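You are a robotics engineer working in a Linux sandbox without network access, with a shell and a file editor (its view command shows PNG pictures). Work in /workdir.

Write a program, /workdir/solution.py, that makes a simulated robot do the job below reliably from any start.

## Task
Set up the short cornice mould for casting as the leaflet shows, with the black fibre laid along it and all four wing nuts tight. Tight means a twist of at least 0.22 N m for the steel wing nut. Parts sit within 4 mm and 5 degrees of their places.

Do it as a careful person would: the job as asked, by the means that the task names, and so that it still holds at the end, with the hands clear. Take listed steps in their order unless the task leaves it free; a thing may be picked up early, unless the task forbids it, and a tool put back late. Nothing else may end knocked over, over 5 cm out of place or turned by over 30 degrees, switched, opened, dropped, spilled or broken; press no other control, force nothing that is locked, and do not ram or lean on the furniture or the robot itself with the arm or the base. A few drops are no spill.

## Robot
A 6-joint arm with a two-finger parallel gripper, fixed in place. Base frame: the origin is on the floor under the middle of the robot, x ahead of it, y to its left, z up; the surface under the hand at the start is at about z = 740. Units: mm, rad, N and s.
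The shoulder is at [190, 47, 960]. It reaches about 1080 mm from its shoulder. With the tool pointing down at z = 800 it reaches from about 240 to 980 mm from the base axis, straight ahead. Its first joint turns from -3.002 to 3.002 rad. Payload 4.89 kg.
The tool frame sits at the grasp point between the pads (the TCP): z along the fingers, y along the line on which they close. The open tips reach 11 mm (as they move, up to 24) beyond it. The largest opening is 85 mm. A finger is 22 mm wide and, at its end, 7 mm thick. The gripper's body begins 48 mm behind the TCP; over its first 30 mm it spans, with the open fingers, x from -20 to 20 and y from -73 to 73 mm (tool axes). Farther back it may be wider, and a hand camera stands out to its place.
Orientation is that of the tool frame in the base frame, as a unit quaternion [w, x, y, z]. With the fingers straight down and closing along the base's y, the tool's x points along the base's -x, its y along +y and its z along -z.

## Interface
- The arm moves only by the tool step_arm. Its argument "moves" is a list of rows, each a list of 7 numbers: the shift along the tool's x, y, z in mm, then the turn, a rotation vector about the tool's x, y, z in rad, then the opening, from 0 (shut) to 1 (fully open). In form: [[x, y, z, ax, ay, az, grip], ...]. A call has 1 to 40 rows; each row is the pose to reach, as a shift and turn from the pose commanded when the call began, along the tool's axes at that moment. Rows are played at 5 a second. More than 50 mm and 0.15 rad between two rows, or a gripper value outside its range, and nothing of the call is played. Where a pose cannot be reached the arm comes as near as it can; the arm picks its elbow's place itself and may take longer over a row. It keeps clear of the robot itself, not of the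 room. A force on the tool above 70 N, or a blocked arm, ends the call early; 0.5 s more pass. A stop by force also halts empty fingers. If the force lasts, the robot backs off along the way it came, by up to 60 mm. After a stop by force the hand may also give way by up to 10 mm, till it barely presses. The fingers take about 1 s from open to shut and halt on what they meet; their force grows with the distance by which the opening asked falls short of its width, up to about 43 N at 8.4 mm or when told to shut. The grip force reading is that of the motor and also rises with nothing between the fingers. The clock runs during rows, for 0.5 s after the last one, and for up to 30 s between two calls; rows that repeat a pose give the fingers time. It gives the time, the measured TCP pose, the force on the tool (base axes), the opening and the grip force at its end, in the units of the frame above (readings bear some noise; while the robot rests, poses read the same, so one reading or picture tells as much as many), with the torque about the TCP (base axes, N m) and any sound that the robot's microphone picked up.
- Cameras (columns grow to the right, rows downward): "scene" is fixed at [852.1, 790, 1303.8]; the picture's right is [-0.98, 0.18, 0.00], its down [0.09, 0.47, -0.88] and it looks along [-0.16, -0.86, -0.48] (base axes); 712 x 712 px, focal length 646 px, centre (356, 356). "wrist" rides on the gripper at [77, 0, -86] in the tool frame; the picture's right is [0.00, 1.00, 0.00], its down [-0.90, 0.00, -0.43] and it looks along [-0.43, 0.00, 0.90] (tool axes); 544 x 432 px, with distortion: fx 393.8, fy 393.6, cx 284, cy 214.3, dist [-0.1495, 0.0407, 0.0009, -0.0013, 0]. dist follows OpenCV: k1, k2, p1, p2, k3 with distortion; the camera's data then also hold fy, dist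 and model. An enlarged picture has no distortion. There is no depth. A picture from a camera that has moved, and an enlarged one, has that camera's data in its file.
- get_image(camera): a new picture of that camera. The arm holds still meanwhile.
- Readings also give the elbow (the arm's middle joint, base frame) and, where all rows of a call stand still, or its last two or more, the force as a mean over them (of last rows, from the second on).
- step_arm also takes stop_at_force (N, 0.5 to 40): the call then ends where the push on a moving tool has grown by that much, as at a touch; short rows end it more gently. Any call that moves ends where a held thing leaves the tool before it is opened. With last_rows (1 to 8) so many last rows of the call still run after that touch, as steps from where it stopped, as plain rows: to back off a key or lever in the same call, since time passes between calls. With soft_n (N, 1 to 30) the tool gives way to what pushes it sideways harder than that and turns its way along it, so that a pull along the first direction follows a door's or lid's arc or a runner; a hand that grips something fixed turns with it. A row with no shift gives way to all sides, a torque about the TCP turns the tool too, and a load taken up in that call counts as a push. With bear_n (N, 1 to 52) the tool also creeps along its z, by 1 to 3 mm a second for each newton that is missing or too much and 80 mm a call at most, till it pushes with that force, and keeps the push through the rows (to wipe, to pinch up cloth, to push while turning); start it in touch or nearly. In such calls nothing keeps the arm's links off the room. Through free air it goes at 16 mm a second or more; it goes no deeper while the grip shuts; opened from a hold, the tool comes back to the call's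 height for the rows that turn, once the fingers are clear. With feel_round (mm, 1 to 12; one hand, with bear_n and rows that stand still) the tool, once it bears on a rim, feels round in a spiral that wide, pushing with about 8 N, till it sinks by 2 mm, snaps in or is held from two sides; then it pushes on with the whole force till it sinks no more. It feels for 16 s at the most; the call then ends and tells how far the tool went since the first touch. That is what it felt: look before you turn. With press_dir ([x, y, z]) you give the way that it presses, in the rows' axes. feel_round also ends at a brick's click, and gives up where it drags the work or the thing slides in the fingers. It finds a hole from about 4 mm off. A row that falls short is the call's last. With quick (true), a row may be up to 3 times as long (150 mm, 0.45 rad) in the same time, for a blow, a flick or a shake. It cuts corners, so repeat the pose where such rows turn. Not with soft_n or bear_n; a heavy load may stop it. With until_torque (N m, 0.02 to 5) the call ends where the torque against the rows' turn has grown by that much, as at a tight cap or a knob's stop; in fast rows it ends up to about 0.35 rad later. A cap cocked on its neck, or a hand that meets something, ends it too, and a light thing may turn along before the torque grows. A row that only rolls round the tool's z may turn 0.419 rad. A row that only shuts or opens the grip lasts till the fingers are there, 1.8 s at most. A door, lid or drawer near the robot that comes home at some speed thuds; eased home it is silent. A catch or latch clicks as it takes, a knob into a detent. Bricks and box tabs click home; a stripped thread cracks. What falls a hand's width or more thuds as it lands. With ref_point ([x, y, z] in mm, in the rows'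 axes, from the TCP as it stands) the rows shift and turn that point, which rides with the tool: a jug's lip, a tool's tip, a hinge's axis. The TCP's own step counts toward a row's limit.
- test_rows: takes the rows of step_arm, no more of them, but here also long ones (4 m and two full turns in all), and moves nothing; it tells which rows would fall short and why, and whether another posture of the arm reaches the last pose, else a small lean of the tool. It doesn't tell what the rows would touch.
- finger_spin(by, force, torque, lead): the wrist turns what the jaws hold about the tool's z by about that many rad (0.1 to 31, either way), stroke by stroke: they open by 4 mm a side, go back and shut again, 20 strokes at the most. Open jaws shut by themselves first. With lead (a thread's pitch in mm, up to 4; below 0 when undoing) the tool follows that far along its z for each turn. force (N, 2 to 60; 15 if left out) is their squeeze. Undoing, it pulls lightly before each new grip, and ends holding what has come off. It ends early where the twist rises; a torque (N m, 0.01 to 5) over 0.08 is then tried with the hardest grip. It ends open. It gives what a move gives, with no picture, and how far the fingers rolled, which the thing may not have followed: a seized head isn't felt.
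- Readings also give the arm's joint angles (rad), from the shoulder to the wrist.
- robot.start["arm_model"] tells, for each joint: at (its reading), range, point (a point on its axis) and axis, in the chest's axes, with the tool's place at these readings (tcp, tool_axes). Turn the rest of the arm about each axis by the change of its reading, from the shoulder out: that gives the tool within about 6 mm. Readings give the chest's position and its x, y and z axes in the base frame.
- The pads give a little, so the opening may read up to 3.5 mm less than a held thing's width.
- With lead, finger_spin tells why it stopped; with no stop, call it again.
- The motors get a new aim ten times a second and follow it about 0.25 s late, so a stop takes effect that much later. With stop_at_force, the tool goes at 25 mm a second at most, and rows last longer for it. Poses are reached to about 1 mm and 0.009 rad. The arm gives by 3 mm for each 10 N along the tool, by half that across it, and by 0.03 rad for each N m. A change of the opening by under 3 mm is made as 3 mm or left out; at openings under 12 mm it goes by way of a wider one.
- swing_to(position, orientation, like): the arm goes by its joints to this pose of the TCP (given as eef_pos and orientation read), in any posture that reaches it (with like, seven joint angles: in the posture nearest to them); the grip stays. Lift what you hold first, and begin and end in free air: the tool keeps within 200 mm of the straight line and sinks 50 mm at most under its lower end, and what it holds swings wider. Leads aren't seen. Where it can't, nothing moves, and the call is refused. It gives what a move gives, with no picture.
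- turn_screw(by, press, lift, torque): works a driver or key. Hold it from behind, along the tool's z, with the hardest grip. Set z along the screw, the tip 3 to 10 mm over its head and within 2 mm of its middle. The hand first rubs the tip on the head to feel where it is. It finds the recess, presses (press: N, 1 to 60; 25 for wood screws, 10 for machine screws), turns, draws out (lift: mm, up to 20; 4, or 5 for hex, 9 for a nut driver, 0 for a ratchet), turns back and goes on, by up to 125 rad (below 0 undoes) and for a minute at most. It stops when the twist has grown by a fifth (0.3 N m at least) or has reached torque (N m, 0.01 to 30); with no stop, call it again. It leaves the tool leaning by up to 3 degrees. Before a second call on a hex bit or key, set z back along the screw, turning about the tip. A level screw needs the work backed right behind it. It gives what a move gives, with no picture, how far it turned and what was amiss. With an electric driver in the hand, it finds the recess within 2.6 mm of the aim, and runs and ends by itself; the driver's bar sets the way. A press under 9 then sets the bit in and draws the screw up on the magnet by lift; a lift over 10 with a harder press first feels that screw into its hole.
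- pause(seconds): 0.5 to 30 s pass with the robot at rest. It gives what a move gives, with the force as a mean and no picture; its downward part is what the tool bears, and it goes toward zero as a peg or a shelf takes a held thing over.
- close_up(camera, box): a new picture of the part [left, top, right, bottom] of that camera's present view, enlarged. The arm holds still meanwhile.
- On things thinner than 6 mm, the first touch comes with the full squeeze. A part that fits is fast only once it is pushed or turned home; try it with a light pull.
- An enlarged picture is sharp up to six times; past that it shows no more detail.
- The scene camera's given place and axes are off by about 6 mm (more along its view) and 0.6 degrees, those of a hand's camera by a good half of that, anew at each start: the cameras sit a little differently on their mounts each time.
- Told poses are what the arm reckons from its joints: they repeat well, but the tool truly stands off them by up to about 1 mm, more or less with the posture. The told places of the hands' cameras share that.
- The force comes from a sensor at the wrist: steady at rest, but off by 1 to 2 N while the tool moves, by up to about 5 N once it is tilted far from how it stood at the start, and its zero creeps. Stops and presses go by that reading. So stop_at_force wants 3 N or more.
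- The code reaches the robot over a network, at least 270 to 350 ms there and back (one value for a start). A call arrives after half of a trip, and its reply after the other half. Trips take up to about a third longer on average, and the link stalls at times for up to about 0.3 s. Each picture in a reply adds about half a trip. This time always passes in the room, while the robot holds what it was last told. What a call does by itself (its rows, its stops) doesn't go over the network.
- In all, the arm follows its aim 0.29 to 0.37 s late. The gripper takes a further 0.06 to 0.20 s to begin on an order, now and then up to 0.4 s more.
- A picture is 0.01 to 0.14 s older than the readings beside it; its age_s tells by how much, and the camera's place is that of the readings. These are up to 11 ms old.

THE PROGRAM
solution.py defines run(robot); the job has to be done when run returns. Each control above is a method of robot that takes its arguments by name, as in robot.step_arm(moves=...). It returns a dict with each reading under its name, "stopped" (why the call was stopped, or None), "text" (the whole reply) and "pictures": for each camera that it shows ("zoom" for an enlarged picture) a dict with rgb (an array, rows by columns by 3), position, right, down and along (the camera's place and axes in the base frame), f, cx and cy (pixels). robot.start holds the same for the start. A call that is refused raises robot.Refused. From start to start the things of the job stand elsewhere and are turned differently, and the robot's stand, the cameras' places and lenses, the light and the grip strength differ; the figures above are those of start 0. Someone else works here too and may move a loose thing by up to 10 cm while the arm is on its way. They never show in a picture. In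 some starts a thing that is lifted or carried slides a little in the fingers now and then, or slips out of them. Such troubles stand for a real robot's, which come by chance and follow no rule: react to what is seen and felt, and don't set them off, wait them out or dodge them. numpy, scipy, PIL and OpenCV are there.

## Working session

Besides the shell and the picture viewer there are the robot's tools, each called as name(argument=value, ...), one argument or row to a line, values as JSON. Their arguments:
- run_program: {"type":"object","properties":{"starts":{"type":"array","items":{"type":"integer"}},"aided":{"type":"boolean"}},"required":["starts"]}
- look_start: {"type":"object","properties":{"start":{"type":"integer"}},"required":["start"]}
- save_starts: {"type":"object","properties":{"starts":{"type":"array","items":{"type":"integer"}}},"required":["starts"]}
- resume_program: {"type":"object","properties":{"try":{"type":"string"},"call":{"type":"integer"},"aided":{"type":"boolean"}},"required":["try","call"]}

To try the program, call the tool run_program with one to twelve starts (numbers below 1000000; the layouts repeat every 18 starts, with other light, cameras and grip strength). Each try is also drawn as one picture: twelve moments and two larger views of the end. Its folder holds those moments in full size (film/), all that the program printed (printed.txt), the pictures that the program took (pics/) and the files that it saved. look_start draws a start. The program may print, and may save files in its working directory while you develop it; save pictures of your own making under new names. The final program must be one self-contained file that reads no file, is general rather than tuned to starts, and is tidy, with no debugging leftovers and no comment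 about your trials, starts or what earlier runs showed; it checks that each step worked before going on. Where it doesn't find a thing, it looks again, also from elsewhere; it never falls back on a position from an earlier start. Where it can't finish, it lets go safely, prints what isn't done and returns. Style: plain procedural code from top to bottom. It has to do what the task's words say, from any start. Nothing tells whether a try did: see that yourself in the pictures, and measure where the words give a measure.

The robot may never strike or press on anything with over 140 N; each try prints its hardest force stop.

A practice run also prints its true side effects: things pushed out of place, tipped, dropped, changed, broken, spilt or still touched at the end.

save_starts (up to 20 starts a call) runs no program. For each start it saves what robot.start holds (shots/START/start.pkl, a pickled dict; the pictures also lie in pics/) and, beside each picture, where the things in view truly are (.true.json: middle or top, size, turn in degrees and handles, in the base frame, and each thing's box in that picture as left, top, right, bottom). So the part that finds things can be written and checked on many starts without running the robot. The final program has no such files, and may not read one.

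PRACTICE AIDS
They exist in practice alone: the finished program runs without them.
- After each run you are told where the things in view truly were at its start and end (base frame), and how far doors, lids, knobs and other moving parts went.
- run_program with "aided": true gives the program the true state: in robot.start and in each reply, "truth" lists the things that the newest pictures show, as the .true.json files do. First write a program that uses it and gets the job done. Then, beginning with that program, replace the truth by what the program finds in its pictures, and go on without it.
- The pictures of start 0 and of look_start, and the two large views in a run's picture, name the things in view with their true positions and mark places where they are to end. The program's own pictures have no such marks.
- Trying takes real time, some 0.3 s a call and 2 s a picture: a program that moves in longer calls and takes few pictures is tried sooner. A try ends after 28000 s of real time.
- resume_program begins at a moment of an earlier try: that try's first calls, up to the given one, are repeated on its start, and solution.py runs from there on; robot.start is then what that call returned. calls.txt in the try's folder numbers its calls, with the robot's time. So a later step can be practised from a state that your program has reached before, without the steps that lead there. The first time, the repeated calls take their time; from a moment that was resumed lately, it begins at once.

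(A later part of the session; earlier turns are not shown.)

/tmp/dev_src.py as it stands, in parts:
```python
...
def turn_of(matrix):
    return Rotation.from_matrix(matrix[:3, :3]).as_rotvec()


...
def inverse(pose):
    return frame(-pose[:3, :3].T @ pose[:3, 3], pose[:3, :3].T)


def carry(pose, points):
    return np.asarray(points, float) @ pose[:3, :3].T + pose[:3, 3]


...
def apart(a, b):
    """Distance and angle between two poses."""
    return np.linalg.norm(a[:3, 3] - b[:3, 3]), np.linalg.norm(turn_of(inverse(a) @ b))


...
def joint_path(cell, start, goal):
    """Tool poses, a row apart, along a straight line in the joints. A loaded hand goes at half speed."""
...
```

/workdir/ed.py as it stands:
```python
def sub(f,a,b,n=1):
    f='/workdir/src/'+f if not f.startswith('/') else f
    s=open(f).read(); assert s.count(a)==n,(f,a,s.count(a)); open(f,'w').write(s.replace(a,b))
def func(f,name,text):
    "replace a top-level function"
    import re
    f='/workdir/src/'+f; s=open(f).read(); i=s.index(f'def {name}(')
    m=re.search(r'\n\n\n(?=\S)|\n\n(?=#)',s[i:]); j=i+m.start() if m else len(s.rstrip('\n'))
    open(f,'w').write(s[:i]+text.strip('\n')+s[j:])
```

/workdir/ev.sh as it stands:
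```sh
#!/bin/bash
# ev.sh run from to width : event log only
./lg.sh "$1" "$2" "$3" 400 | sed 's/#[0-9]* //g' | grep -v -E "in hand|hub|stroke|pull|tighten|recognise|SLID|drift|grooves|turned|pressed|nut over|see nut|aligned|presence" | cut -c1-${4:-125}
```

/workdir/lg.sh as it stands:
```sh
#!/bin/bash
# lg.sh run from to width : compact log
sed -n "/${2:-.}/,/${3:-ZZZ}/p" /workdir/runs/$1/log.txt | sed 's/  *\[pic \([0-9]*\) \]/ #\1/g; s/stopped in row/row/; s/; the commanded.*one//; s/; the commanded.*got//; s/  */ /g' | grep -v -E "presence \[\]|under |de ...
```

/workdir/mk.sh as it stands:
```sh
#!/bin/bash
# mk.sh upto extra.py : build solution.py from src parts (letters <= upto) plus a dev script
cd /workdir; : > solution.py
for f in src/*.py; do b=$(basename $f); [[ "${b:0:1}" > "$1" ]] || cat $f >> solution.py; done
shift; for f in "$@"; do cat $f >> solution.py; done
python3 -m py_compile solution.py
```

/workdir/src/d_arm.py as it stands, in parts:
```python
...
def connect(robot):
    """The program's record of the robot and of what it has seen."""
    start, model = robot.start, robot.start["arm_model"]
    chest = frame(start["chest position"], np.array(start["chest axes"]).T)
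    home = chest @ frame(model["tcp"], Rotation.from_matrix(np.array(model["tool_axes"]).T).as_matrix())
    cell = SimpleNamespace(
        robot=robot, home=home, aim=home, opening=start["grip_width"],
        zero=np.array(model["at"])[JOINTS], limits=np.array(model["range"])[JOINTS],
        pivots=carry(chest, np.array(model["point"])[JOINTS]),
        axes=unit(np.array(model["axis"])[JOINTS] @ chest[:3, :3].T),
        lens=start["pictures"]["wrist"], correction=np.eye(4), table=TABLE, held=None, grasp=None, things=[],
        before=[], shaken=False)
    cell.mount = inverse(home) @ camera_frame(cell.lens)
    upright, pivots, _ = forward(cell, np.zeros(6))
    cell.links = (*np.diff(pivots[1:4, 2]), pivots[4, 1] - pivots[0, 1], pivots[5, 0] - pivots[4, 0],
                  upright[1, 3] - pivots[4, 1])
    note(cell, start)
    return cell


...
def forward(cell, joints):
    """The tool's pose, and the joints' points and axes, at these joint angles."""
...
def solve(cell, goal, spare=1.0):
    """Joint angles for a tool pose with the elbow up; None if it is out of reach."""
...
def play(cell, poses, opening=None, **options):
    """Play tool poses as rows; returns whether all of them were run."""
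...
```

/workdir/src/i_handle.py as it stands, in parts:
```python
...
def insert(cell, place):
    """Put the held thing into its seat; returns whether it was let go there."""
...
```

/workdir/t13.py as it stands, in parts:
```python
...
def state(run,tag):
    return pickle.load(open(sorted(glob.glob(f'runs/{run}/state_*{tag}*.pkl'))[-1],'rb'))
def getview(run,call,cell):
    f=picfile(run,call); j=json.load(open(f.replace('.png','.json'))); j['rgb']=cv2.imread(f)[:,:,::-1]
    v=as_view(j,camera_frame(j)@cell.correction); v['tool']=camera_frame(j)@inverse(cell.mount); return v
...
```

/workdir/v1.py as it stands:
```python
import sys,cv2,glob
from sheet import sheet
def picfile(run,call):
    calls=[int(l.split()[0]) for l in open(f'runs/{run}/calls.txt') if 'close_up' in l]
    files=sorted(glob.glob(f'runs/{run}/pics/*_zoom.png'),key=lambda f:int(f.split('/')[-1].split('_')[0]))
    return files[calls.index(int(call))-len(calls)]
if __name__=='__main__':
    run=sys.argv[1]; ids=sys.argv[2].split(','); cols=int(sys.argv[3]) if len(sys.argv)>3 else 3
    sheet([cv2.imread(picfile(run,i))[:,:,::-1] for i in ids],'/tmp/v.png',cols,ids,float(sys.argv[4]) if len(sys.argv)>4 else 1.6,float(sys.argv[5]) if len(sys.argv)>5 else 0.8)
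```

```bash
cd /workdir && cat > t36.py <<'E'
from t13 import *
run='036_start32'
cell,places,n=state(run,'near_right_pin') if len(glob.glob(f'runs/{run}/state_*near_right_pin*')) else None
print(sorted(glob.glob(f'runs/{run}/state_*pin*')))
print(cell.limits, cell.bed.pose[:3,3])
for c in (1241,1243,1244,1267,1269):
    v=getview(run,c,cell); T=v['tool']; print(c,T[:3,3],T[:3,2],solve(cell,T,0), carry(inverse(cell.bed.pose),T[:3,3]))
E
python3 t36.py; cat runs/036_start32/calls.txt | sed -n '1238,1251p' | tr '\n' ';'
```

```text
['runs/036_start32/state_0883_far_left_pin.pkl', 'runs/036_start32/state_0906_near_left_pin.pkl', 'runs/036_start32/state_0930_far_right_pin.pkl', 'runs/036_start32/state_1405_near_right_pin.pkl']
[[-2.97  2.97]
 [-1.66  1.95]
 [ 0.03  2.86]
 [-1.15  4.76]
 [-2.97  2.97]
 [-3.05  3.05]] [ 594.33 -311.26  758.82]
1241 [ 209.79 -493.71  850.49] [-0.22  0.13 -0.97] [-1.44  0.36  1.92  2.13  1.77  2.24] [ 400.76 -143.34   91.67]
1243 [ 170.37 -448.54  882.53] [ 0.56 -0.07 -0.82] [-1.95  0.1   2.28  2.21  0.99  1.7 ] [ 396.63 -203.16  123.71]
1244 [ 170.42 -448.49  882.55] [ 0.56 -0.07 -0.82] [-1.95  0.1   2.28  2.21  0.99  1.7 ] [ 396.55 -203.15  123.73]
1267 [ 208.92 -493.27  850.97] [-0.21  0.12 -0.97] [-1.45  0.36  1.93  2.13  1.77  2.24] [ 401.06 -144.27   92.14]
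1269 [ 172.21 -446.71  879.91] [ 0.59 -0.06 -0.81] [-1.95  0.11  2.28  2.2   0.97  1.67] [ 394.03 -203.14  121.09]
1238 2455.7 s step_arm;1239 2456.0 s close_up;1240 2460.4 s step_arm;1241 2460.7 s close_up;1242 2463.9 s step_arm;1243 2464.2 s close_up;1244 2464.7 s close_up;1245 2466.2 s step_arm;1246 2467.4 s step_arm;1247 2468.6 s step_arm;1248 2469.8 s step_arm;1249 2471.0 s step_arm;1250 2473.2 s step_arm;1251 2475.4 s step_arm;
```

```bash
cd /workdir && cat > x22.py <<'E'

def run(robot):
    np.set_printoptions(suppress=True, precision=2, linewidth=250)
    cell=connect(robot)
    def goto(j):
        path=joint_path(cell,cell.joints.copy(),np.array(j))
        play(cell,[p for p,_ in path]+[path[-1][0]]*2)
        print('at',cell.joints,apart(cell.aim,cell.tool),'|',cell.stopped,'|',[l[:250] for l in cell.text.split('\n') if ':' not in l[:18]][:3])
    def test(j):
        path=joint_path(cell,cell.joints.copy(),np.array(j))[:40]
        steps=[inverse(cell.aim)@p for p,_ in path]
        r=robot.test_rows(moves=[np.r_[s[:3,3],turn_of(s),1].tolist() for s in steps])
        print('test',j,list(r.keys()),r['text'][:420])
    a=[-1.44,0.2,1.72,1.92,1.57,2.24]
    goto(a)
    for j in ([-1.95,0,2.08,2.01,0.99,1.7],[-2.3,-0.1,2.3,2.1,0.5,1.3],[-1.44,-0.1,2.3,2.1,0.5,1.3],[-2.3,0.2,1.72,1.92,1.57,2.24],[-2.3,0.0,2.4,2.2,1.57,2.24]):
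        test(j)
    goto([-2.3,-0.1,2.3,2.1,0.5,1.3])
E
./mk.sh f x22.py; python3 - <<'E'
import sys; sys.path.insert(0,'/workdir')
from t13 import *
cell,places,n=state('036_start32','near_right_pin')
B=cell.bed.pose
for up,yaw in (([-0.53,0.83,0.14],6),):
    pass
T=getview('036_start32',1241,cell)['tool']; print(cell.pivots, cell.links)
E
```

```text
[[  59.9     0.11  959.9 ]
 [ 194.99   28.14  959.9 ]
 [  65.6     6.91 1384.9 ]
 [ 141.87 -359.97 1269.8 ]
 [ 266.17 -334.15 1269.8 ]
 [ 286.59 -432.04 1169.8 ]] (np.float64(425.0360693612507), np.float64(392.0077316143113), np.float64(133.96553158896802), np.float64(99.9651862900759), np.float64(242.1376788842508))
```

run_program(
  starts=[32],
)

```text
start 32: the program crashed; ended at 0 s after 1 calls; force stops 0; side effects: none; picture: runs/037_start32/film.png
truly, at the start (base frame, mm): green side rule middle [456.0, -130.0, 767.0], turned 44.0 degrees; red end stop middle [638.0, -22.0, 764.0], turned -137.0 degrees; pine lath middle [365.0, -445.0, 750.0], turned -47.0 degrees; blue bridge middle [800.0, -188.0, 755.0], turned 42.0 degrees; green side rule middle [467.0, -242.0, 767.0], turned -137.0 degrees; red end stop middle [699.0, 41.0, 764.0], turned 88.0 degrees; pine lath middle [305.0, -462.0, 750.0], turned -44.0 degrees; blue bridge middle [815.0, -102.0, 755.0], turned -149.0 degrees; fibre wad middle [877.0, -15.0, 749.0], turned -166.0 degrees; fibre wad middle [1012.0, -202.0, 749.0], turned -21.0 degrees; fibre wad middle [909.0, 87.0, 749.0], turned -20.0 degrees; brass pin middle [649.0, -452.0, 763.0], turned 27.0 degrees; brass pin middle [565.0, -711.0, 763.0], turned -112.0 degrees; brass pin middle [440.0, -464.0, 763.0], turned 35.0 degrees; brass pin middle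 [278.0, -612.0, 763.0], turned -180.0 degrees; steel wing nut middle [210.0, -566.0, 748.0], turned 33.0 degrees
truly, at the end (base frame, mm): green side rule middle [456.0, -130.0, 767.0], turned 44.0 degrees; red end stop middle [638.0, -22.0, 764.0], turned -137.0 degrees; pine lath middle [365.0, -445.0, 750.0], turned -47.0 degrees; blue bridge middle [800.0, -188.0, 755.0], turned 42.0 degrees; green side rule middle [467.0, -242.0, 767.0], turned -137.0 degrees; red end stop middle [699.0, 41.0, 764.0], turned 88.0 degrees; pine lath middle [305.0, -462.0, 750.0], turned -44.0 degrees; blue bridge middle [815.0, -102.0, 755.0], turned -149.0 degrees; fibre wad middle [877.0, -15.0, 749.0], turned -166.0 degrees; fibre wad middle [1012.0, -202.0, 749.0], turned -21.0 degrees; fibre wad middle [909.0, 87.0, 749.0], turned -20.0 degrees; brass pin middle [649.0, -452.0, 763.0], turned 27.0 degrees; brass pin middle [565.0, -711.0, 763.0], turned -112.0 degrees; brass pin middle [440.0, -464.0, 763.0], turned 35.0 degrees; brass pin middle [278.0, -612.0, 763.0], turned -180.0 degrees; steel wing nut middle [210.0, -566.0, 748.0], turned 33.0 degrees
Traceback (most recent call last):
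  File "solution.py", line 1195, in run
    goto(a)
    ~~~~^^^
  File "solution.py", line 1187, in goto
    play(cell,[p for p,_ in path]+[path[-1][0]]*2)
    ~~~~^^^^^^^^^^^^^^^^^^^^^^^^^^^^^^^^^^^^^^^^^^
  File "solution.py", line 434, in play
    note(cell, cell.robot.step_arm(moves=rows, **options))
               ~~~~~~~~~~~~~~~~~~~^^^^^^^^^^^^^^^^^^^^^^^
Refused: 1.0011764705882353 is not a number from 0 to 1
```

```bash
cd /workdir && python3 - <<'E'
from ed import *
sub('d_arm.py','opening=start["grip_width"],','opening=85.0,')
E
./mk.sh f x22.py
```

```text
(no output)
```

run_program(
  starts=[32],
)

```text
start 32: the program ran to its end; ended at 11 s after 7 calls; force stops 0; side effects: none; picture: runs/038_start32/film.png
truly, at the start (base frame, mm): green side rule middle [456.0, -130.0, 767.0], turned 44.0 degrees; red end stop middle [638.0, -22.0, 764.0], turned -137.0 degrees; pine lath middle [365.0, -445.0, 750.0], turned -47.0 degrees; blue bridge middle [800.0, -188.0, 755.0], turned 42.0 degrees; green side rule middle [467.0, -242.0, 767.0], turned -137.0 degrees; red end stop middle [699.0, 41.0, 764.0], turned 88.0 degrees; pine lath middle [305.0, -462.0, 750.0], turned -44.0 degrees; blue bridge middle [815.0, -102.0, 755.0], turned -149.0 degrees; fibre wad middle [877.0, -15.0, 749.0], turned -166.0 degrees; fibre wad middle [1012.0, -202.0, 749.0], turned -21.0 degrees; fibre wad middle [909.0, 87.0, 749.0], turned -20.0 degrees; brass pin middle [649.0, -452.0, 763.0], turned 27.0 degrees; brass pin middle [565.0, -711.0, 763.0], turned -112.0 degrees; brass pin middle [440.0, -464.0, 763.0], turned 35.0 degrees; brass pin middle [278.0, -612.0, 763.0], turned -180.0 degrees; steel wing nut middle [210.0, -566.0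, 748.0], turned 33.0 degrees
truly, at the end (base frame, mm): green side rule middle [456.0, -130.0, 767.0], turned 44.0 degrees; red end stop middle [638.0, -22.0, 764.0], turned -137.0 degrees; pine lath middle [365.0, -445.0, 750.0], turned -47.0 degrees; blue bridge middle [800.0, -188.0, 755.0], turned 42.0 degrees; green side rule middle [467.0, -242.0, 767.0], turned -137.0 degrees; red end stop middle [699.0, 41.0, 764.0], turned 88.0 degrees; pine lath middle [305.0, -462.0, 750.0], turned -44.0 degrees; blue bridge middle [815.0, -102.0, 755.0], turned -149.0 degrees; fibre wad middle [877.0, -15.0, 749.0], turned -166.0 degrees; fibre wad middle [1012.0, -202.0, 749.0], turned -21.0 degrees; fibre wad middle [909.0, 87.0, 749.0], turned -20.0 degrees; brass pin middle [649.0, -452.0, 763.0], turned 27.0 degrees; brass pin middle [565.0, -711.0, 763.0], turned -112.0 degrees; brass pin middle [440.0, -464.0, 763.0], turned 35.0 degrees; brass pin middle [278.0, -612.0, 763.0], turned -180.0 degrees; steel wing nut middle [210.0, -566.0, 748.0], turned 33.0 degrees
at [-1.44  0.2   1.72  1.92  1.57  2.24] (np.float64(0.655363770000232), np.float64(0.0019025334024875072)) | None | ["joints allow a turn about the tool's z of: [0.698, -5.236]"]
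test [-1.95, 0, 2.08, 2.01, 0.99, 1.7] ['stopped', 'text', 'every row is in reach', 'pictures'] every row is in reach
test [-2.3, -0.1, 2.3, 2.1, 0.5, 1.3] ['stopped', 'text', 'would fall short', 'pictures'] would fall short: row 8, 9, 10, 11 (row 8: the arm would meet the robot's body; short by 14.0 mm and 0.087 rad; no clear posture reaches the last pose from here)
test [-1.44, -0.1, 2.3, 2.1, 0.5, 1.3] ['stopped', 'text', 'every row is in reach', 'pictures'] every row is in reach
test [-2.3, 0.2, 1.72, 1.92, 1.57, 2.24] ['stopped', 'text', 'would fall short', 'pictures'] would fall short: row 8, 9, 10, 11 (row 8: the arm would meet the robot's body; short by 40.0 mm and 0.07 rad; no clear posture reaches the last pose from here)
test [-2.3, 0.0, 2.4, 2.2, 1.57, 2.24] ['stopped', 'text', 'would fall short', 'pictures'] would fall short: row 8, 9, 10, 11, 12 (row 8: the arm would meet the robot's body; short by 6.0 mm and 0.017 rad; no clear posture reaches the last pose from here)
at [-2.    0.    2.1   2.04  0.87  1.62] (np.float64(75.04100723994652), np.float64(0.45127293694804843)) | None | ["out of reach, approached as far as the arm can: row 8 (row 8: the arm would meet the robot's body; short by 14.0 mm and 0.087 rad)", "joints allow a turn about the tool's z of: [1.396, -4.538]"]
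```

```bash
cd /workdir && cat > x22.py <<'E'

def run(robot):
    import re
    np.set_printoptions(suppress=True, precision=2, linewidth=250)
    cell=connect(robot)
    def goto(j):
        path=joint_path(cell,cell.joints.copy(),np.array(j))
        play(cell,[p for p,_ in path]+[path[-1][0]]*2)
    def test(js):
        steps=[inverse(cell.aim)@forward(cell,np.array(j))[0] for j in js]
        t=robot.test_rows(moves=[np.r_[s[:3,3],turn_of(s),1].tolist() for s in steps])['text']
        m=re.search(r'\(row (\d+): ([^;)]*)',t)
        return (round(float(js[int(m[1])-1][0]),2),m[2][-14:]) if m else 'ok'
    for sign in (-1,1):
        goto([sign*1.0,0.2,1.5,1.7,1.57,0])
        for j2 in (-0.5,-0.2,0.1,0.4,0.7,1.0):
            print(sign,j2,[test([[sign*a,j2,j3,j2+j3+p,1.57,0] for a in np.arange(1.0,2.95,0.06)]) for j3,p in ((2.2-j2,0),(1.6-j2*0.8,0),(2.2-j2,0.7),(2.2-j2,-0.7))])
    goto([0,0.2,1.5,1.7,1.57,0])
    for j4 in (-1.1,-0.6,0,0.6,1.1):
        print('wrist',j4,[test([[0,0.2,1.5,1.7+j4,j5,j6] for j6 in list(np.arange(0,3.01,0.3))+list(np.arange(2.7,-3.01,-0.3))]) for j5 in (0.35,0.7,1.57,2.4,2.8)])
E
./mk.sh f x22.py
```

```text
(no output)
```

run_program(
  starts=[32],
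)

```text
start 32: the program ran to its end; ended at 36 s after 76 calls; force stops 0; side effects: none; picture: runs/039_start32/film.png
truly, at the start (base frame, mm): green side rule middle [456.0, -130.0, 767.0], turned 44.0 degrees; red end stop middle [638.0, -22.0, 764.0], turned -137.0 degrees; pine lath middle [365.0, -445.0, 750.0], turned -47.0 degrees; blue bridge middle [800.0, -188.0, 755.0], turned 42.0 degrees; green side rule middle [467.0, -242.0, 767.0], turned -137.0 degrees; red end stop middle [699.0, 41.0, 764.0], turned 88.0 degrees; pine lath middle [305.0, -462.0, 750.0], turned -44.0 degrees; blue bridge middle [815.0, -102.0, 755.0], turned -149.0 degrees; fibre wad middle [877.0, -15.0, 749.0], turned -166.0 degrees; fibre wad middle [1012.0, -202.0, 749.0], turned -21.0 degrees; fibre wad middle [909.0, 87.0, 749.0], turned -20.0 degrees; brass pin middle [649.0, -452.0, 763.0], turned 27.0 degrees; brass pin middle [565.0, -711.0, 763.0], turned -112.0 degrees; brass pin middle [440.0, -464.0, 763.0], turned 35.0 degrees; brass pin middle [278.0, -612.0, 763.0], turned -180.0 degrees; steel wing nut middle [210.0, -566.0, 748.0], turned 33.0 degrees
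truly, at the end (base frame, mm): green side rule middle [456.0, -130.0, 767.0], turned 44.0 degrees; red end stop middle [638.0, -22.0, 764.0], turned -137.0 degrees; pine lath middle [365.0, -445.0, 750.0], turned -47.0 degrees; blue bridge middle [800.0, -188.0, 755.0], turned 42.0 degrees; green side rule middle [467.0, -242.0, 767.0], turned -137.0 degrees; red end stop middle [699.0, 41.0, 764.0], turned 88.0 degrees; pine lath middle [305.0, -462.0, 750.0], turned -44.0 degrees; blue bridge middle [815.0, -102.0, 755.0], turned -149.0 degrees; fibre wad middle [877.0, -15.0, 749.0], turned -166.0 degrees; fibre wad middle [1012.0, -202.0, 749.0], turned -21.0 degrees; fibre wad middle [909.0, 87.0, 749.0], turned -20.0 degrees; brass pin middle [649.0, -452.0, 763.0], turned 27.0 degrees; brass pin middle [565.0, -711.0, 763.0], turned -112.0 degrees; brass pin middle [440.0, -464.0, 763.0], turned 35.0 degrees; brass pin middle [278.0, -612.0, 763.0], turned -180.0 degrees; steel wing nut middle [210.0, -566.0, 748.0], turned 33.0 degrees
-1 -0.5 [(-2.44, "e robot's body"), (-1.96, "e robot's body"), (-2.62, "e robot's body"), (-1.0, "e robot's body")]
-1 -0.2 [(-1.9, "e robot's body"), (-1.9, "e robot's body"), (-1.9, "e robot's body"), (-1.9, "e robot's body")]
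-1 0.1 [(-2.02, "e robot's body"), (-2.02, "e robot's body"), (-2.02, "e robot's body"), (-2.02, "e robot's body")]
-1 0.4 [(-1.96, "e robot's body"), (-1.96, "e robot's body"), (-1.96, "e robot's body"), (-1.96, "e robot's body")]
-1 0.7 [(-2.08, "e robot's body"), (-2.08, "e robot's body"), (-2.08, "e robot's body"), (-2.08, "e robot's body")]
-1 1.0 [(-2.62, "e robot's body"), (-2.62, "e robot's body"), (-2.62, "e robot's body"), (-2.62, "e robot's body")]
1 -0.5 [(1.0, "e robot's body"), (1.0, "e robot's body"), (1.0, "e robot's body"), (1.0, "e robot's body")]
1 -0.2 [(1.48, "e robot's body"), (1.48, "e robot's body"), (1.48, "e robot's body"), (1.48, "e robot's body")]
1 0.1 [(2.2, "e robot's body"), (2.2, "e robot's body"), (2.2, "e robot's body"), (2.2, "e robot's body")]
1 0.4 [(2.2, "e robot's body"), (2.2, "e robot's body"), (2.2, "e robot's body"), (2.2, "e robot's body")]
1 0.7 [(2.2, "e robot's body"), (2.2, "e robot's body"), (2.2, "e robot's body"), (2.2, "e robot's body")]
1 1.0 [(2.2, "e robot's body"), (2.2, "e robot's body"), (2.2, "e robot's body"), (2.2, "e robot's body")]
wrist -1.1 [(0.0, 't the shoulder'), (0.0, 't the shoulder'), 'ok', (0.0, 't the shoulder'), (0.0, "e robot's body")]
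wrist -0.6 [(0.0, 't the shoulder'), (0.0, 't the shoulder'), 'ok', (0.0, 't the shoulder'), (0.0, "e robot's body")]
wrist 0 ['ok', 'ok', 'ok', 'ok', (0.0, "e robot's body")]
wrist 0.6 [(0.0, 't the shoulder'), (0.0, 't the shoulder'), 'ok', (0.0, 't the shoulder'), (0.0, "e robot's body")]
wrist 1.1 [(0.0, 't the shoulder'), (0.0, 't the shoulder'), 'ok', (0.0, 't the shoulder'), (0.0, "e robot's body")]
```

```bash
cd /workdir && ./ev.sh 036_start33 'near_side' 'FAILED' | head -12; echo; grep -E "INJECT|LOST|fetch|seen|pick|==" runs/036_start21/log.txt | sed 's/  *\[pic \([0-9]*\) \]//g; s/  */ /g' | sed -n '/far_lath/,$p' | cut -c1-100 | head -120
```

```text
== near_side_rule call 70 t=136 cpu=19
 pick rule cost 1.8 at [ 19.4 -141. -17.4] open 50 lean 0.0 G [ 0. 0. 42.7] [ 0. 0. -1.]
 refit rule 0.99 [ 0.6 -0.5 0.1] [-0. 0.9 -0.5]
 down True [0.1 0.1 0.2] [-0.1 -0.2 0.5]
 shut 29.9 32.8 [-0.3 -0.4 0.6]
 INJECT rule [ 15.6 -134.5 108.3]
 SOUND 80 heard: thud
 SOUND 81 heard: thud
 LOST rule 0.0 [ 15.5 -131.8 108.6]
 look again rule
 suspect [-145.3 74.4 46. ] 0.0
 suspect [ 7.7 -271.3 -14.6] 0.16

== far_lath call 1414 t=2987 cpu=225
 pick lath cost 1.5 at [ 39.4 -209.6 -18. ] open 34 lean 0.0 G [ 0. 0. 28.5] [ 0. 0. -1.]
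== near_lath call 1435 t=3025 cpu=225
 pick lath cost 1.6 at [298.1 38.7 -17.7] open 34 lean 0.0 G [ 0. 0. 28.5] [ 0. 0. -1.]
 INJECT lath [298.2 38. 65. ]
 LOST lath 0.0 [298.1 39. 84.5]
 seen 0.92 [298.7 38. -18.4] up [0.0, 0.03, 1.0] yaw -85
 pick lath cost 1.6 at [298.7 38. -18.4] open 34 lean 0.0 G [ 0. 0. 28.5] [ 0. 0. -1.]
 seen 0.68 [99.8 -0.4 39.5] up [0.05, 0.06, 1.0] yaw -3
== left_bridge call 1507 t=3152 cpu=229
 pick bridge cost 1.0 at [-306.9 25.9 -17.8] open 38 lean 0.0 G [ 0. 0. 37.9] [ 0. 0. -1.]
 INJECT bridge [-81.3 14.4 110.2]
 LOST bridge 0.0 [-70.3 10.3 109.7]
 seen 0.98 [-72. 9.6 50.6] up [-0.1, 0.0, 1.0] yaw 103
 pick bridge cost 1.1 at [-72. 9.6 50.6] open 38 lean 0.0 G [ 0. 0. 37.9] [ 0. 0. -1.]
== right_bridge call 1566 t=3248 cpu=232
 pick bridge cost 1.4 at [ 479.7 -170.4 -18. ] open 38 lean 0.0 G [ 0. 0. 37.9] [ 0. 0. -1.]
 INJECT bridge [93.1 -0.3 86.8]
 LOST bridge 0.0 [71.2 1. 87.8]
 seen 0.99 [83.1 -0.8 42.4] up [-0.0, 0.01, 1.0] yaw 84
 pick bridge cost 4.4 at [83.2 -0.8 42.4] open 38 lean 0.0 G [-30. 0. 43.4] [ 0. 0. -1.]
== far_left_pin call 1627 t=3347 cpu=235
 pick pin cost 1.3 at [434.7 -31.6 -18. ] open 34 lean 0.0 G [ 0. 0. 58.5] [ 0. 0. -1.]
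== near_left_pin call 1653 t=3395 cpu=238
 pick pin cost 1.3 at [ 328. -184.1 -18. ] open 34 lean 0.0 G [ 0. 0. 58.5] [ 0. 0. -1.]
 LOST pin 0.0 [159.4 -60.6 91.6]
 seen 0.82 [242.5 -90.1 -16.1] up [0.98, -0.14, 0.16] yaw -86
 pick pin cost 4.0 at [242.5 -90.1 -16.1] open 34 lean 0.0 G [15.3 -2.3 55.2] [-0.9 0.1 -0.5]
 fetch pin True
 pick pin cost 1.3 at [-49.8 -19.4 39.9] open 34 lean 0.0 G [ 0. 0. 58.5] [ 0. 0. -1.]
 seen 0.84 [-317.1 -89.1 -15.8] up [-0.21, -0.97, 0.14] yaw 104
 fetch pin True
 pick pin cost 1.3 at [-49.7 19.1 39.8] open 34 lean 0.0 G [ 0. 0. 58.5] [ 0. 0. -1.]
 seen 0.95 [-283.6 -209.4 -17.8] up [-0.01, 0.0, 1.0] yaw -104
 fetch bridge True
 pick bridge cost 3.5 at [49.7 1.4 42.1] open 30 lean 0.0 G [20.9 0. 40.2] [-0.3 0. -0.9]
 INJECT bridge [221.2 -26.4 91.4]
 LOST bridge 0.0 [241.3 -34.8 91. ]
 seen 0.9 [257.3 -31.4 2.6] up [-0.11, -0.99, -0.05] yaw -17
 fetch bridge True
 pick bridge cost 2.0 at [-50.4 0.3 42. ] open 27 lean 0.0 G [ 0. 0. 37.9] [ 0. 0. -1.]
 fetch lath True
 pick lath cost 4.3 at [ 1.7 -40.9 36.5] open 23 lean 0.0 G [20. 0. 33.5] [ 0. 0. -1.]
 fetch lath True
 pick lath cost 4.1 at [-0.8 41.5 35.7] open 21 lean 0.0 G [ 0. 0. 33.5] [ 0. 0. -1.]
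== right_fibre_wad call 1859 t=3792 cpu=267
 pick wad cost 1.2 at [100. -2. 42.1] open 56 lean 0.0 G [-9. 0. 25.1] [ 0. 0. -1.]
 seen 0.62 [99.7 -4.3 39.1] up [0.05, 0.06, 1.0] yaw -4
 pick wad cost 1.1 at [99.3 -4.7 38.9] open 60 lean 0.0 G [-9. 0. 25.1] [ 0. 0. -1.]
 seen 0.61 [99.3 0.9 39.5] up [0.06, 0.1, 0.99] yaw -2
 seen 0.61 [99.7 0.3 39.2] up [0.01, -0.04, 1.0] yaw -2
 seen 0.61 [99.3 0.7 39.3] up [0.06, 0.08, 1.0] yaw -2
 seen 0.21 [ 203.7 -267.3 -15.1] up [0.18, -0.09, 0.98] yaw 153
 seen 0.6 [99.6 0.7 39.3] up [0.04, 0.04, 1.0] yaw -2
 seen 0.62 [99.4 0.8 39.3] up [0.04, 0.07, 1.0] yaw -2
== far_lath call 2021 t=4099 cpu=285
 pick lath cost 2.1 at [ 0.2 -209.7 -18. ] open 26 lean 0.0 G [ 0. 0. 28.5] [ 0. 0. -1.]
 INJECT lath [ 0.3 42.5 55.4]
 LOST lath 0.0 [ 0. 41.9 48.8]
 seen 0.96 [ 1.8 41.3 35.5] up [-0.0, -0.02, 1.0] yaw 180
 seen 0.64 [99.3 0.9 39.7] up [0.05, 0.1, 0.99] yaw -2
== near_lath call 2080 t=4203 cpu=289
 pick lath cost 1.6 at [ -0.5 -169.3 -18. ] open 34 lean 0.0 G [ 0. 0. 28.5] [ 0. 0. -1.]
== left_bridge call 2102 t=4242 cpu=289
 pick bridge cost 1.0 at [ 400.8 -170. -18. ] open 38 lean 0.0 G [ 0. 0. 37.9] [ 0. 0. -1.]
 seen 0.96 [ 365.3 -245.3 -8.7] up [0.0, -1.0, 0.0] yaw -7
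 fetch bridge True
 pick bridge cost 14.7 at [ 365.3 -245.3 -8.7] open 34 lean 0.0 G [ -8.7 -19.2 23. ] [ 0.5 0.9 -0. ]
 pick bridge cost 3.0 at [ 373.1 -217.3 69. ] open 38 lean 0.0 G [-8.7 0. 40.1] [ 0.5 0. -0.9]
 LOST bridge 0.0 [ 301.8 -171.5 171.6]
 fetch bridge True
 pick bridge cost 14.8 at [257.3 -31.4 2.6] open 34 lean 0.0 G [ 8.7 -19.2 23. ] [-0.5 0.9 -0. ]
 pick bridge cost 3.3 at [ 320.9 -154.8 69. ] open 38 lean 0.0 G [13.3 0. 37.6] [-0.8 0. -0.6]
 seen 0.95 [-16.3 116.9 32.2] up [0.42, -0.89, -0.19] yaw -40
 fetch bridge True
 pick bridge cost 16.4 at [-16.3 116.9 32.2] open 23 lean 0.0 G [-23.7 19.2 23. ] [ 0.5 -0.9 0. ]
 pick bridge cost 3.0 at [ 332.4 -178.2 69. ] open 38 lean 0.0 G [-8.7 0. 40.1] [ 0.5 0. -0.9]
== right_bridge call 2311 t=4659 cpu=313
== right_bridge call 2357 t=4743 cpu=318
== right_bridge call 2403 t=4831 cpu=323
```

```bash
cd /workdir && ls && wc -l src/*.py && cat mk.sh && cat cfg.json && cat ed.py && cat lg.sh ev.sh
```

```text
__pycache__
ba.py
ba0.pkl
cfg.json
d0.pkl
data
dev.py
ed.py
ev.sh
keep_029.py
lg.sh
lib.py
m1.pkl
m1.py
m2.py
mk.sh
pics
rect.py
runs
sheet.py
shots
solution.py
src
src_029
src_031
src_035
start0
t1.py
t10.py
t11.py
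t12.py
t13.py
t14.py
t15.py
t16.py
t17.py
t18.py
t19.py
t2.py
t20.py
t21.py
t22.py
t23.py
t24.py
t25.py
t26.py
t27.py
t28.py
t29.py
t3.py
t30.py
t31.py
t32.py
t33.py
t34.py
t35.py
t36.py
t4.py
t5.py
t6.py
t7.py
t8.py
t9.py
v
v1.py
v2.py
x1.py
x10.py
x11.py
x2.py
x20.py
x21.py
x22.py
x3.py
x4.py
x5.py
x6.py
x7.py
x8.py
x9.py
x_common.py
x_dev.py
    70 src/a_geometry.py
   117 src/b_shapes.py
   161 src/c_fit.py
   195 src/d_arm.py
   459 src/e_find.py
   178 src/f_move.py
   308 src/g_plan.py
   267 src/h_look.py
   310 src/i_handle.py
   163 src/j_nut.py
    87 src/k_run.py
  2315 total
#!/bin/bash
# mk.sh upto extra.py : build solution.py from src parts (letters <= upto) plus a dev script
cd /workdir; : > solution.py
for f in src/*.py; do b=$(basename $f); [[ "${b:0:1}" > "$1" ]] || cat $f >> solution.py; done
shift; for f in "$@"; do cat $f >> solution.py; done
python3 -m py_compile solution.py
{"drop":{"rule":0.3,"nut":0.2,"stop":0.6,"wad":0.3,"lath":0.5,"bridge":0.6,"pin":0.3},"seed":1,"rows":[6,40]}
def sub(f,a,b,n=1):
    f='/workdir/src/'+f if not f.startswith('/') else f
    s=open(f).read(); assert s.count(a)==n,(f,a,s.count(a)); open(f,'w').write(s.replace(a,b))
def func(f,name,text):
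    "replace a top-level function"
    import re
    f='/workdir/src/'+f; s=open(f).read(); i=s.index(f'def {name}(')
    m=re.search(r'\n\n\n(?=\S)|\n\n(?=#)',s[i:]); j=i+m.start() if m else len(s.rstrip('\n'))
    open(f,'w').write(s[:i]+text.strip('\n')+s[j:])
#!/bin/bash
# lg.sh run from to width : compact log
sed -n "/${2:-.}/,/${3:-ZZZ}/p" /workdir/runs/$1/log.txt | sed 's/  *\[pic \([0-9]*\) \]/ #\1/g; s/stopped in row/row/; s/; the commanded.*one//; s/; the commanded.*got//; s/  */ /g' | grep -v -E "presence \[\]|under |depth error" | cut -c1-${4:-150}
#!/bin/bash
# ev.sh run from to width : event log only
./lg.sh "$1" "$2" "$3" 400 | sed 's/#[0-9]* //g' | grep -v -E "in hand|hub|stroke|pull|tighten|recognise|SLID|drift|grooves|turned|pressed|nut over|see nut|aligned|presence" | cut -c1-${4:-125}
```

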